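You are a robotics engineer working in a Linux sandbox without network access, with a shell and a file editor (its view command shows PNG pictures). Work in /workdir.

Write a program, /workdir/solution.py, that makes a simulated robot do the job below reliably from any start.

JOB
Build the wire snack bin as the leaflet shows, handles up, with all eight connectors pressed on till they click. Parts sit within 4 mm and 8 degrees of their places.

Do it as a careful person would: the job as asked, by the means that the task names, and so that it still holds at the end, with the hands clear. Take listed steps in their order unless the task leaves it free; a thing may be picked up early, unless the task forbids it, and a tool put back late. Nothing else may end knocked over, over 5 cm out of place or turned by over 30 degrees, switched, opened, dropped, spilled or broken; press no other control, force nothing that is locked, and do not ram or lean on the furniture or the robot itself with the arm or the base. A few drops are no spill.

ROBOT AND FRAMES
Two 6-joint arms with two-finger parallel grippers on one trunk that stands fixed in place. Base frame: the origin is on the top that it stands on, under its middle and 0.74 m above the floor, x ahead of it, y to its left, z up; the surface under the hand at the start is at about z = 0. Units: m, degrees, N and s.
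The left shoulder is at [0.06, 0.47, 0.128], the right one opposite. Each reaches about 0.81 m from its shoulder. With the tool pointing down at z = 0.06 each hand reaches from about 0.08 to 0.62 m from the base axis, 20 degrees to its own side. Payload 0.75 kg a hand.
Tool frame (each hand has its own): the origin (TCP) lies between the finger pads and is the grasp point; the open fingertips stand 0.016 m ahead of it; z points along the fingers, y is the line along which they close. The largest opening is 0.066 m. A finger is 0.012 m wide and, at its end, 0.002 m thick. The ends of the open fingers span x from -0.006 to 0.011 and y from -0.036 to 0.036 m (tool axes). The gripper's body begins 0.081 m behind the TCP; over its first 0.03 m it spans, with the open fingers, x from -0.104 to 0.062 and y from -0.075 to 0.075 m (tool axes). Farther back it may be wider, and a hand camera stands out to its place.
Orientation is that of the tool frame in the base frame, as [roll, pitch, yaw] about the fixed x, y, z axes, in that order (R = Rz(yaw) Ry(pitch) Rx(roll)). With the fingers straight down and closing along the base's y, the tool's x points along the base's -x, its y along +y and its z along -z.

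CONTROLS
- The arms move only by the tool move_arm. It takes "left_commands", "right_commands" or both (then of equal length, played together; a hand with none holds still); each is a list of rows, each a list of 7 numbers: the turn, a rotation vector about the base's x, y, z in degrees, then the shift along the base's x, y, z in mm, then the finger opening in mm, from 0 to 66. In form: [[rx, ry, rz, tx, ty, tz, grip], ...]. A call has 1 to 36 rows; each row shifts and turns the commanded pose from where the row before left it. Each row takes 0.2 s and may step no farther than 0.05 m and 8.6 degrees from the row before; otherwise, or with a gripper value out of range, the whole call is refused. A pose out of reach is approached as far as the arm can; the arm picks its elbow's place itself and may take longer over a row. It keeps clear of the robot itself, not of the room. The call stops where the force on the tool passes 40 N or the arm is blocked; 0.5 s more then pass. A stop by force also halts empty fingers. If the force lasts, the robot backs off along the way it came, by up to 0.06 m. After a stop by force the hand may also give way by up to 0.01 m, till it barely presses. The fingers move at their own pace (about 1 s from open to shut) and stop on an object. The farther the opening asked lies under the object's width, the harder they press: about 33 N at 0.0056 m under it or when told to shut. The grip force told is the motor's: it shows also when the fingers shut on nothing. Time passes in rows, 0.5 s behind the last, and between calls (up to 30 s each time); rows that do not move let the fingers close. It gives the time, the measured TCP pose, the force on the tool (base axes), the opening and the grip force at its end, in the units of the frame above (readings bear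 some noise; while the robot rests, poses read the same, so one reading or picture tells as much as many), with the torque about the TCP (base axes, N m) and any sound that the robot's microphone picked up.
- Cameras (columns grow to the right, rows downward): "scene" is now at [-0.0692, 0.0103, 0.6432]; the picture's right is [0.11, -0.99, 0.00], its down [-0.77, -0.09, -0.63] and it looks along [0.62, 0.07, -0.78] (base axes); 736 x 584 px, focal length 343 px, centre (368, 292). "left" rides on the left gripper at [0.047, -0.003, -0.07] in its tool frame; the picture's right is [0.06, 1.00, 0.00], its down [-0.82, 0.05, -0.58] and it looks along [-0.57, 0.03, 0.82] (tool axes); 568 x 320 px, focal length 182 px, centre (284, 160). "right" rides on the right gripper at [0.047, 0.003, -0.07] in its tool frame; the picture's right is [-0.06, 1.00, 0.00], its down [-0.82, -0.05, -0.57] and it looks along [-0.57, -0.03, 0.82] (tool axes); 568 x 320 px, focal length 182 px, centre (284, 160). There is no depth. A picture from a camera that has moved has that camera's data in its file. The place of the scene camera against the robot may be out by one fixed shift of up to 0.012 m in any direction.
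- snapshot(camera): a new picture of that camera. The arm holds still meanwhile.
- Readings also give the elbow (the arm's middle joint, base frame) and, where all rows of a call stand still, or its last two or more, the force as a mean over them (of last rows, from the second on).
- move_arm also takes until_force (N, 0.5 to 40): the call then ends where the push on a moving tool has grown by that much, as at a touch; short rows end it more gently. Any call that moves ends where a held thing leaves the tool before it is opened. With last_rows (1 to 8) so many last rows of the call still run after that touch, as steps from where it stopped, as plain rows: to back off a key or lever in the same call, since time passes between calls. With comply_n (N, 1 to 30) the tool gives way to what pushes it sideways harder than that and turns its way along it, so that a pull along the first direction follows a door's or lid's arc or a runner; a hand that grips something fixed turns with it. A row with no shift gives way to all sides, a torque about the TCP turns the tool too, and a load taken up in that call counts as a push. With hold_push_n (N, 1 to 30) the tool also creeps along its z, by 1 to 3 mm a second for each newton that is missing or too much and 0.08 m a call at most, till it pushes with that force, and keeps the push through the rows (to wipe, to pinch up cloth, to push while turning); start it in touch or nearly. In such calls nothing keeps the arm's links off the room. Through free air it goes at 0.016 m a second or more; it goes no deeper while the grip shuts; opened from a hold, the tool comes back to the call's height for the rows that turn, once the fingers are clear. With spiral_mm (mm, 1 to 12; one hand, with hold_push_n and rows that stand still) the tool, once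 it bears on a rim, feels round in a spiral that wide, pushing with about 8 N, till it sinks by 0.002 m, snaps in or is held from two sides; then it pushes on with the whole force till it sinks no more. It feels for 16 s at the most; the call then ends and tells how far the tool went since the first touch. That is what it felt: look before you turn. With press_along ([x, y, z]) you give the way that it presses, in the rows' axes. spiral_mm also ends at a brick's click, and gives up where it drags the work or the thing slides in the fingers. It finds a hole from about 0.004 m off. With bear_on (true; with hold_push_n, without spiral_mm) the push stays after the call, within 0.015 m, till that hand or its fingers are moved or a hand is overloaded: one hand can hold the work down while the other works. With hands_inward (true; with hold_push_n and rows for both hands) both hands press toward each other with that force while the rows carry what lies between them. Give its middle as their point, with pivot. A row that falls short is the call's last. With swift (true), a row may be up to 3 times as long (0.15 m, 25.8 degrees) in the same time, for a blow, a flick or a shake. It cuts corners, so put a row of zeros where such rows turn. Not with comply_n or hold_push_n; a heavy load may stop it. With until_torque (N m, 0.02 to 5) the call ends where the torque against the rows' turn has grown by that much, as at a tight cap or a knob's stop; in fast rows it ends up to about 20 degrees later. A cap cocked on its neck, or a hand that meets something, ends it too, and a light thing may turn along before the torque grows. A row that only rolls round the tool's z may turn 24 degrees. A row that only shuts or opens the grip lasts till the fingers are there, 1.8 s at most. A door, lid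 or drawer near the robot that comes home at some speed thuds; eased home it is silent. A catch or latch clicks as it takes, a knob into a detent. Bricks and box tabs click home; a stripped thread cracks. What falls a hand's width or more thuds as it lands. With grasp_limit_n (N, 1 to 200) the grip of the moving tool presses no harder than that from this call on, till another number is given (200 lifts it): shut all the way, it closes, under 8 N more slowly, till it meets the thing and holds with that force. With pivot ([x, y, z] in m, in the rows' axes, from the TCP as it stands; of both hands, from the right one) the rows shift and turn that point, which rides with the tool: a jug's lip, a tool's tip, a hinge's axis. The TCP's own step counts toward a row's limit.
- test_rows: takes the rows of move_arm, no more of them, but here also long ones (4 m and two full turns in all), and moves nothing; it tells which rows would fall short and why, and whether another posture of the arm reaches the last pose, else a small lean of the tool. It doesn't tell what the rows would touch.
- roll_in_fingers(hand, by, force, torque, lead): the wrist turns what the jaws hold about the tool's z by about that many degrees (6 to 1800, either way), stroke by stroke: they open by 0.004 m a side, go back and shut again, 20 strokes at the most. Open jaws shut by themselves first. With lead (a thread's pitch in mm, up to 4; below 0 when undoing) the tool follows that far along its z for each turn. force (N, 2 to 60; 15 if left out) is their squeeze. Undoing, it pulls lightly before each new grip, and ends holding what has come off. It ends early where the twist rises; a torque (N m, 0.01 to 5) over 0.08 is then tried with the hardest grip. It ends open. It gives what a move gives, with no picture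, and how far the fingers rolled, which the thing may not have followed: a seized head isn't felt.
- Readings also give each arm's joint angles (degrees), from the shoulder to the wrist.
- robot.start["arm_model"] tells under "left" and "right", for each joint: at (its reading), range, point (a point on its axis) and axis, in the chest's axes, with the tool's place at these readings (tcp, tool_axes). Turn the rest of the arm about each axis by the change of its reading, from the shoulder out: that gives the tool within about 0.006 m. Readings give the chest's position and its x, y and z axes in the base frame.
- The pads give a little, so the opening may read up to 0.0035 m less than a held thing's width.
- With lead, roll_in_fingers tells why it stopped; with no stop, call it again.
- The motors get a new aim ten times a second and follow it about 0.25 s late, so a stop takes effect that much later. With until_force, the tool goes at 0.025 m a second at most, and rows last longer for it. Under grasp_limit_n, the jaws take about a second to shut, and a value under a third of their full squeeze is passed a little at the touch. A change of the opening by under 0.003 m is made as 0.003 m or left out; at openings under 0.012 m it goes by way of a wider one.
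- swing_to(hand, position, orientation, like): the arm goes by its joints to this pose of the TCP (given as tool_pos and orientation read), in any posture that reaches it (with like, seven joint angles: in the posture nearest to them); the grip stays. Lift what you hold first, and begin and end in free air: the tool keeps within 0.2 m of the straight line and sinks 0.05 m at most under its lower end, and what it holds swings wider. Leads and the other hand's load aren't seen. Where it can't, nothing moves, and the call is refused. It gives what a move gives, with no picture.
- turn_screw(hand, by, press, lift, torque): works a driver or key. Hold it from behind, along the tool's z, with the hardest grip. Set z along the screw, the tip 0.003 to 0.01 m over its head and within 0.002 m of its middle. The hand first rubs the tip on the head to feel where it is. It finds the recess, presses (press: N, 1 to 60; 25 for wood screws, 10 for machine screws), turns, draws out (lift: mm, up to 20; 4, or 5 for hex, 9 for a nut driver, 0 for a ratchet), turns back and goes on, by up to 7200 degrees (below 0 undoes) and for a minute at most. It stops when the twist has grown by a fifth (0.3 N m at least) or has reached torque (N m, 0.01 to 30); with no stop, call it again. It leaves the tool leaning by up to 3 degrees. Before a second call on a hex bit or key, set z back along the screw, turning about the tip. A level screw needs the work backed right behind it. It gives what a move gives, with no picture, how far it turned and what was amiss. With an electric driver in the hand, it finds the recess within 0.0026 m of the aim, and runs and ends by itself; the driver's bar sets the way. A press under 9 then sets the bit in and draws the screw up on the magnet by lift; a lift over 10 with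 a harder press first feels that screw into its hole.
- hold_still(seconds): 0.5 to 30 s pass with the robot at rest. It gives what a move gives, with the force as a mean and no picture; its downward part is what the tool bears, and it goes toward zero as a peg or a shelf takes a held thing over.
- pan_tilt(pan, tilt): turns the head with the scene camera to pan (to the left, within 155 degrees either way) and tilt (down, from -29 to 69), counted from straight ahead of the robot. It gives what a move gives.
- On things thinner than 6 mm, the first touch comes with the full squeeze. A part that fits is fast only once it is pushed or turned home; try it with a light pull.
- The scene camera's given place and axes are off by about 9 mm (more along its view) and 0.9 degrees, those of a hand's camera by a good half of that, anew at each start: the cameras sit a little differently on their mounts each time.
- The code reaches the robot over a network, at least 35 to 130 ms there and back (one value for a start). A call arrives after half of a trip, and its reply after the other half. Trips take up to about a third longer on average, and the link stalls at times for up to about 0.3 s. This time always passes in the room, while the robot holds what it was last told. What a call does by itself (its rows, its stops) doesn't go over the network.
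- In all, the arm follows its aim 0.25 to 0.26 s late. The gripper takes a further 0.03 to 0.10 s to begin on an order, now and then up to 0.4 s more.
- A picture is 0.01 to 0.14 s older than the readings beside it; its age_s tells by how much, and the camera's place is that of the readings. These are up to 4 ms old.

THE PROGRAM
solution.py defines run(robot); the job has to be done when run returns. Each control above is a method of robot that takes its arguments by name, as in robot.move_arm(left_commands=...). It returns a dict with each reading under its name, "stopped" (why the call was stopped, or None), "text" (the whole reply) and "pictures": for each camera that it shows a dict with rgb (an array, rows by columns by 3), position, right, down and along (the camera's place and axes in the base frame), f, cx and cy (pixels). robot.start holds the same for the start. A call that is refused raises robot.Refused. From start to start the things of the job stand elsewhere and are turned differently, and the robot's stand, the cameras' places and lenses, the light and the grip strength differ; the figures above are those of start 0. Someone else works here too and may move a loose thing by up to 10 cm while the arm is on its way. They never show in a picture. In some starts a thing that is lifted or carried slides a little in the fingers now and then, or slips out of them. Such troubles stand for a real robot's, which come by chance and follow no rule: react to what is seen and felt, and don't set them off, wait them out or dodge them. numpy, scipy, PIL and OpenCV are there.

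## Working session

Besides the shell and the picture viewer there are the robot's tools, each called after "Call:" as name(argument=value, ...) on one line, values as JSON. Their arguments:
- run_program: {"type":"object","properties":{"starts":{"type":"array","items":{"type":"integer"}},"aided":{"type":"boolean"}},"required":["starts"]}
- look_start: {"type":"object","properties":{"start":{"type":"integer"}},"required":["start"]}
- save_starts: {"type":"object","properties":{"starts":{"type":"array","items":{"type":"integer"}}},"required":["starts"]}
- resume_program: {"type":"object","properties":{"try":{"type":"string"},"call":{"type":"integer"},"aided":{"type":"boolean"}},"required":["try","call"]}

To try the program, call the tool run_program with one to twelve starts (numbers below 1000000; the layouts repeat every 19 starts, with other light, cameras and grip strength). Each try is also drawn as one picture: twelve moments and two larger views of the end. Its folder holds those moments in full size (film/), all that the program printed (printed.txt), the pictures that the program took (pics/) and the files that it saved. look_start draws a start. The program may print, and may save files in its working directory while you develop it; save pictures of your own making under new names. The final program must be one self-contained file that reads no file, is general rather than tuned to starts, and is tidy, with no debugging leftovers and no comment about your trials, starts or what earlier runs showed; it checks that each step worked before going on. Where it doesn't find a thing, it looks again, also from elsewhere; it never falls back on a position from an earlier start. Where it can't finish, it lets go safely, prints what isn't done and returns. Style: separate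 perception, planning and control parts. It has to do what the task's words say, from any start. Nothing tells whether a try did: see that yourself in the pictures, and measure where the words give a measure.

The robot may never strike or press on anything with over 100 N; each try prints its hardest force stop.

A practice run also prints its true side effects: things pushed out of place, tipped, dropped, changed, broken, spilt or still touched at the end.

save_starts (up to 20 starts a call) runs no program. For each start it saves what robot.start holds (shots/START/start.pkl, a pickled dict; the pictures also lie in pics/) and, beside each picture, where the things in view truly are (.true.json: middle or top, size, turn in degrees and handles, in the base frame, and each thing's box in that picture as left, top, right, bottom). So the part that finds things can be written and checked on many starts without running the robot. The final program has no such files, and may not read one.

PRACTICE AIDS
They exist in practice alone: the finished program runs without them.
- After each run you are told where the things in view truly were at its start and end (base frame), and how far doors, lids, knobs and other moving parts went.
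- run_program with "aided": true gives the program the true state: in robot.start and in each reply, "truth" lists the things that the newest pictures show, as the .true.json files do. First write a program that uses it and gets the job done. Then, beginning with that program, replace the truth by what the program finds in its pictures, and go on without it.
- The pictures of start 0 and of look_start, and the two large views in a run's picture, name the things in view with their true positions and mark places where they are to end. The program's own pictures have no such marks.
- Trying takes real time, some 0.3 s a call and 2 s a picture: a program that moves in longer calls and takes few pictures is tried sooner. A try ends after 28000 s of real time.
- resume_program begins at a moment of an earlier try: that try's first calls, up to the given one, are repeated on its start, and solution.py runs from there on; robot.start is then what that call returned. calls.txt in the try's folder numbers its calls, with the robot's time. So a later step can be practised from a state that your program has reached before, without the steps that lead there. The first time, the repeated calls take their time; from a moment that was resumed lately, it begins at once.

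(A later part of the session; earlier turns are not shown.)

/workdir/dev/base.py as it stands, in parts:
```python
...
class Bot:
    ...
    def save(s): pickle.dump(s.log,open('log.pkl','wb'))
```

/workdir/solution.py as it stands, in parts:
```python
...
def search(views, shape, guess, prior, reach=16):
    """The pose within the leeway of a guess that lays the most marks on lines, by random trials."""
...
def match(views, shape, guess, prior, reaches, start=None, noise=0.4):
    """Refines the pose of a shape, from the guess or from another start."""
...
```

View /workdir/runs/023_start217/film.png

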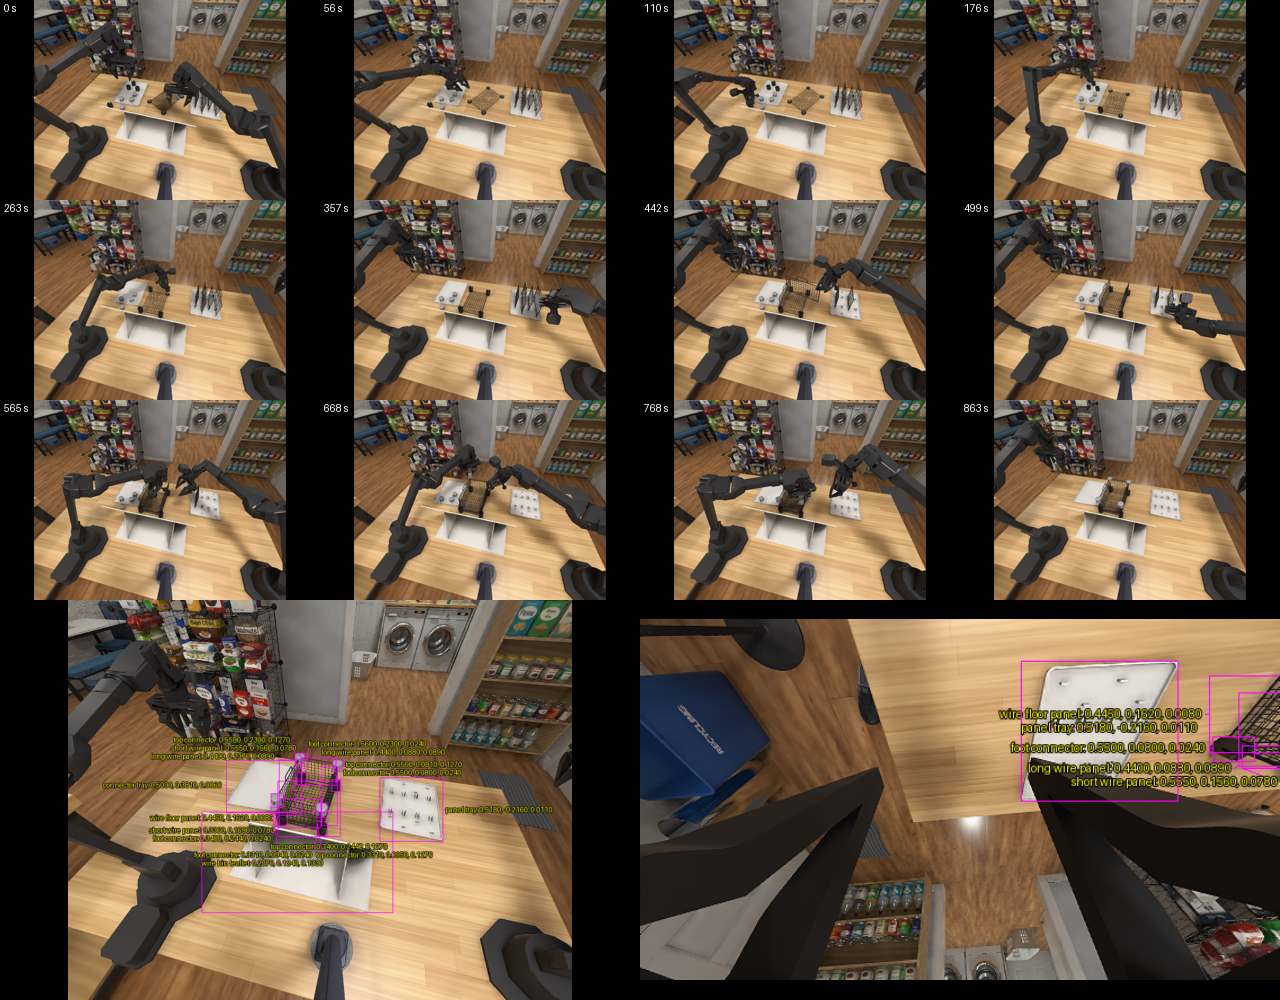

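View /workdir/ends_023.png

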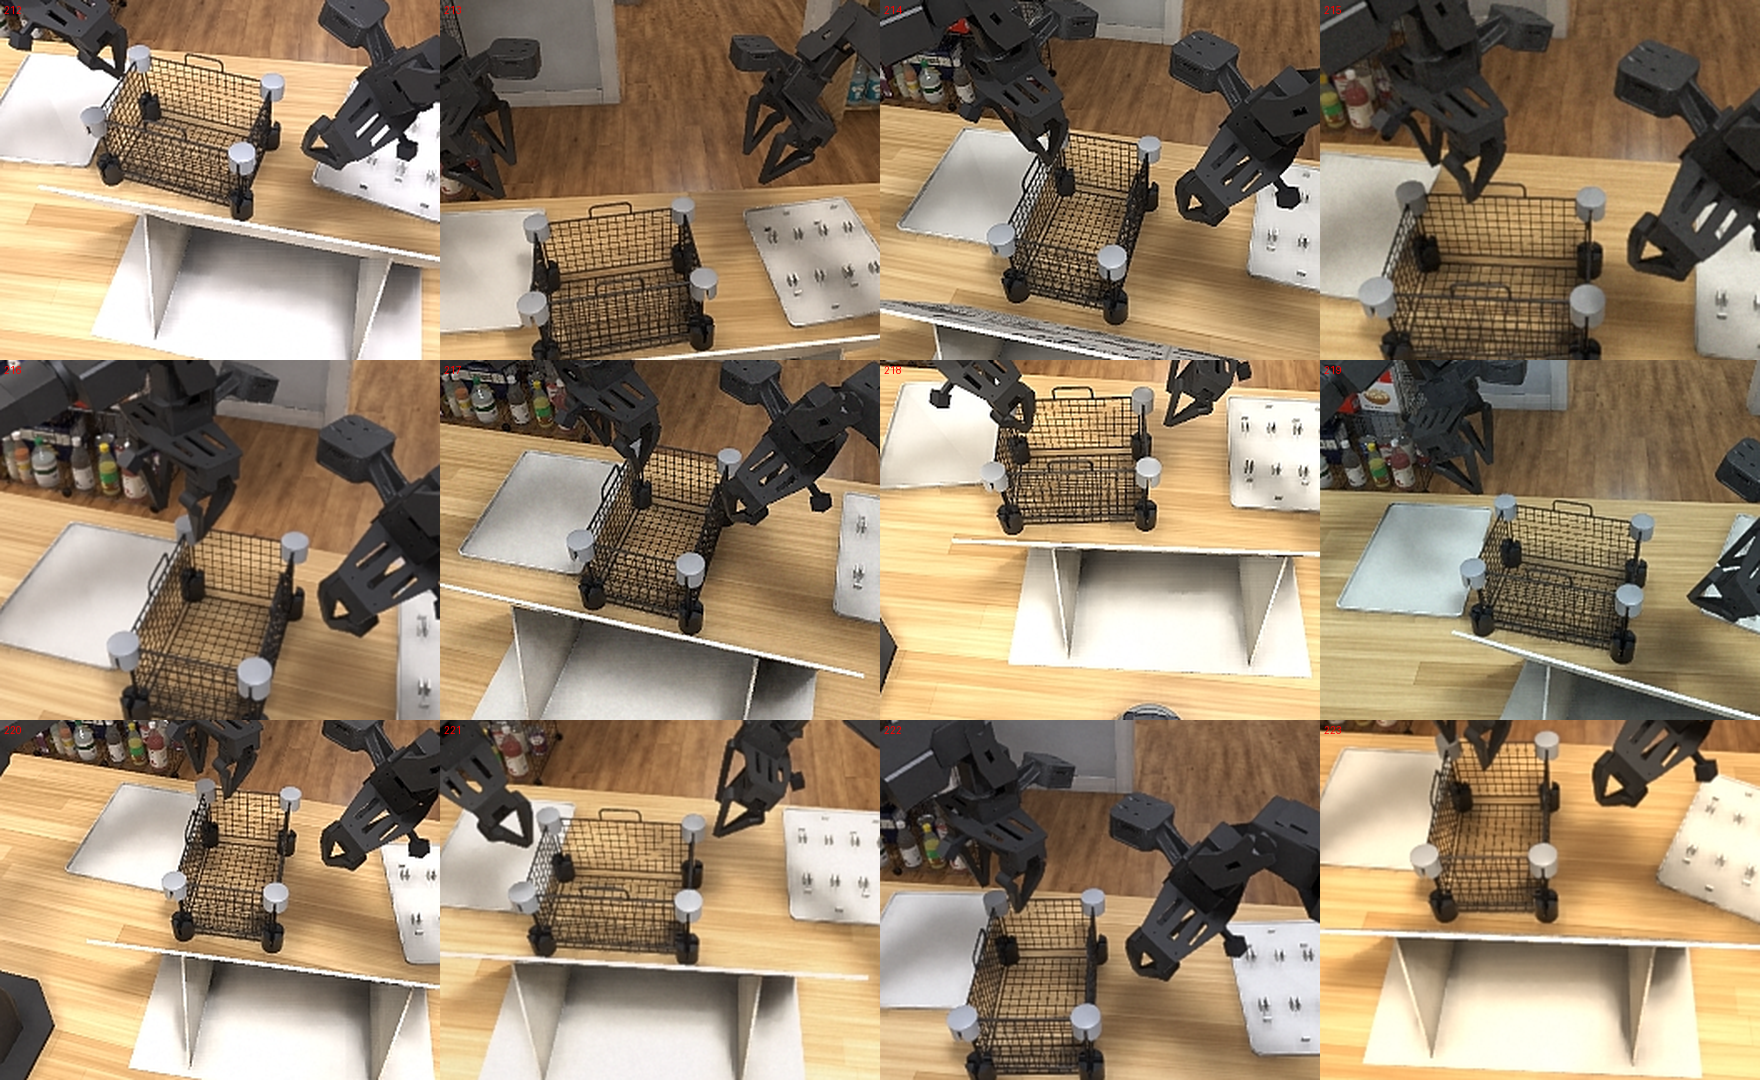

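```bash
cd /workdir; for n in 216 217 220; do echo == $n; ls runs/023_start$n/pics | grep png | sort -n | sed -n '30,95p' | sed 's/.png//' | tr '\n' ' '; echo; done
```

```text
== 216
098_left 111_scene 112_left 114_left 123_scene 124_left 140_left 149_scene 150_left 168_left 170_left 178_scene 179_left 196_right 197_scene 207_scene 220_right 221_scene 222_left 241_right 242_scene 243_left 246_scene 248_left 251_right 253_right 257_left 259_left 261_left 264_right 265_scene 273_scene 286_right 287_scene 288_left 303_right 304_scene 305_left 309_right 310_scene 319_scene 333_right 334_scene 335_left 353_right 354_scene 355_left 359_right 360_scene 369_scene 381_right 382_scene 383_left 401_right 402_scene 403_left 407_left 418_right 419_scene 420_left 448_left 457_right 458_scene 459_left 482_left 492_right 
== 217
111_left 121_scene 122_left 140_left 148_scene 149_left 168_left 178_scene 179_left 196_right 197_scene 208_scene 210_left 213_right 215_right 218_right 221_left 223_left 226_left 229_right 230_scene 240_scene 253_right 254_scene 255_left 269_right 270_scene 271_left 275_right 276_scene 284_scene 297_right 298_scene 299_left 316_right 317_scene 318_left 322_right 323_scene 332_scene 346_right 347_scene 348_left 364_right 365_scene 366_left 370_right 371_scene 379_scene 391_right 392_scene 393_left 413_right 414_scene 415_left 418_left 427_right 428_scene 429_left 450_left 460_right 461_scene 462_left 487_left 497_right 498_scene 
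== 220
108_left 117_scene 118_left 135_left 144_scene 145_left 164_left 173_scene 174_left 191_right 192_scene 202_scene 215_right 216_scene 217_left 231_right 232_scene 233_left 237_right 238_scene 240_scene 242_left 245_right 247_right 251_left 253_left 255_left 259_right 260_scene 269_scene 282_right 283_scene 284_left 297_right 298_scene 299_left 303_right 304_scene 313_scene 326_right 327_scene 328_left 345_right 346_scene 347_left 351_right 352_scene 361_scene 373_right 374_scene 375_left 392_right 393_scene 394_left 398_left 409_right 410_scene 411_left 437_left 447_right 448_scene 449_left 473_left 483_right 484_scene 485_left 
```

```bash
cd /workdir; cat > /tmp/t5.py <<'E'
from PIL import Image, ImageDraw
rows={216:"196_right 251_right 253_right 264_right",217:"196_right 213_right 215_right 229_right",220:"191_right 237_right 245_right 259_right"}
im=Image.new("RGB",(4*480,3*270))
for r,(n,s) in enumerate(rows.items()):
    for c,f in enumerate(s.split()):
        p=Image.open(f"/workdir/runs/023_start{n}/pics/{f}.png").convert("RGB").resize((480,270),Image.LANCZOS)
        ImageDraw.Draw(p).text((4,4),f"{n} {f}",fill=(255,0,0)); im.paste(p,(c*480,r*270))
im.save("/workdir/setbacks_023.png")
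E
python /tmp/t5.py; python - <<'E'
import ast,re
s=open('/workdir/solution.py').read(); ast.parse(s)
print([l for l in s.split('\n') if re.match(r'(import|from) ',l)])
print([l.strip() for l in s.split('\n') if re.search(r'open\(|pickle|truth|print\(|\.load\(',l)])
E
```

```text
['from collections import Counter', 'from copy import copy', 'from dataclasses import dataclass', 'from functools import cache, partial', 'from itertools import product, takewhile', 'import cv2', 'import numpy as np', 'from scipy.optimize import nnls', 'from scipy.spatial.distance import cdist', 'from scipy.spatial.transform import Rotation']
['def footprint(floors):', 'if around.clearance(*footprint(whole)).min() >= needed:', 'clear = around.clearance(*footprint(floors))', 'needed = min(0.008, around.clearance(*footprint(room.floor[None]))[0] - 0.002)', 'print("Setback:", trouble)', 'print("Stopped:", trouble)', 'print("Not done: " + "; ".join(undone + builder.doubts) if undone or builder.doubts']
```

View /workdir/setbacks_023.png

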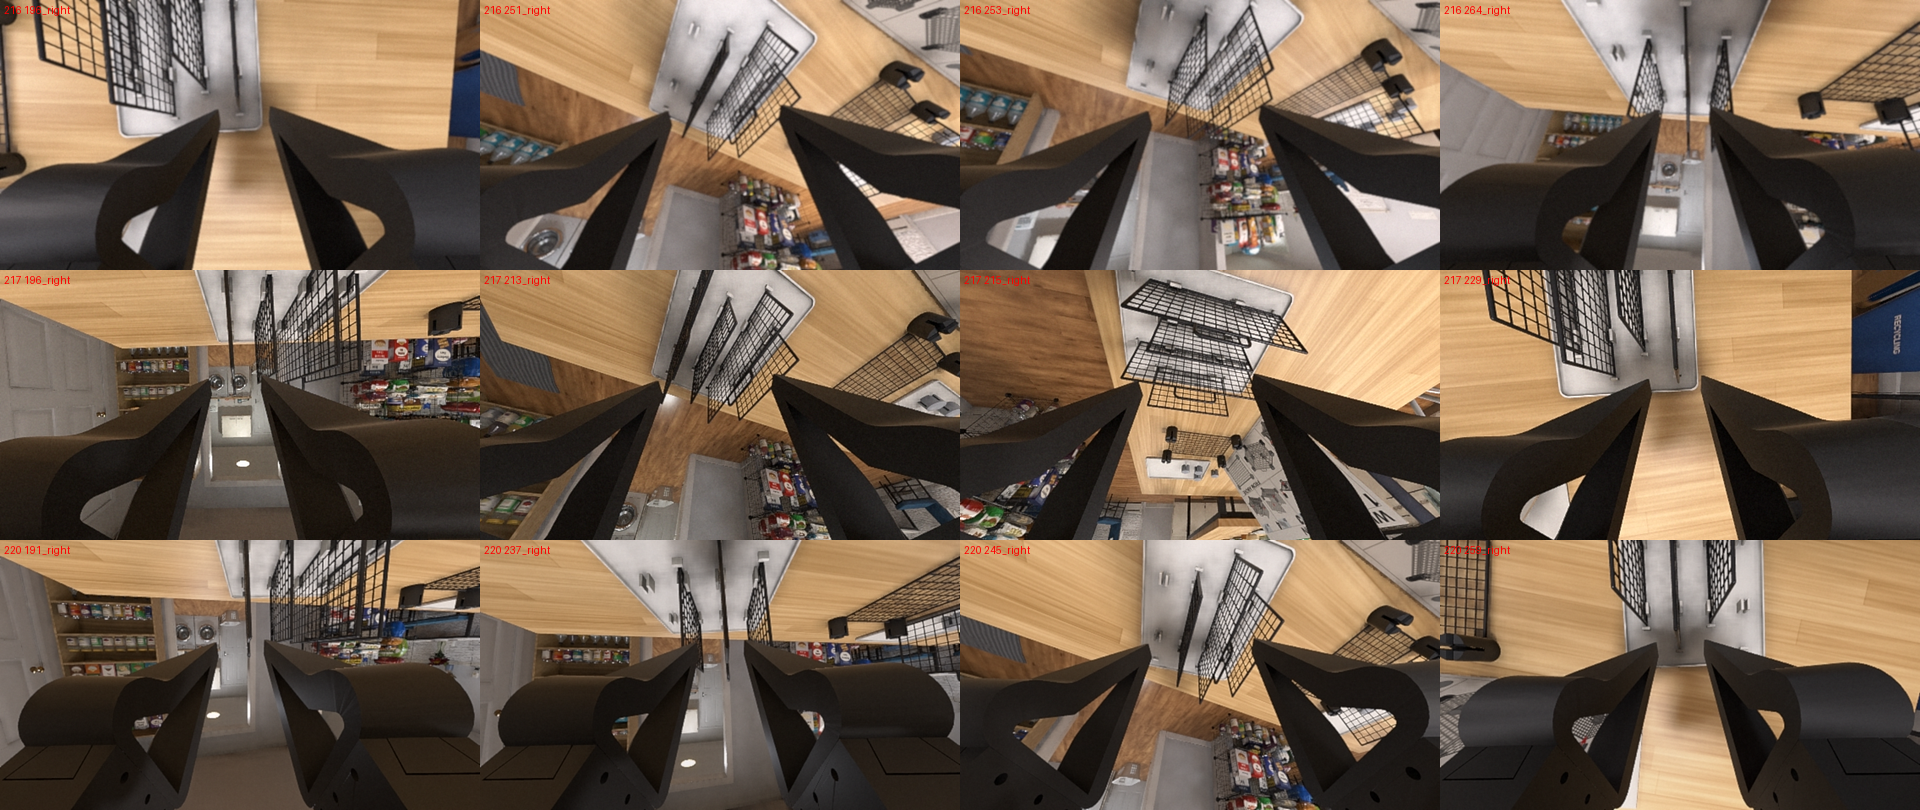

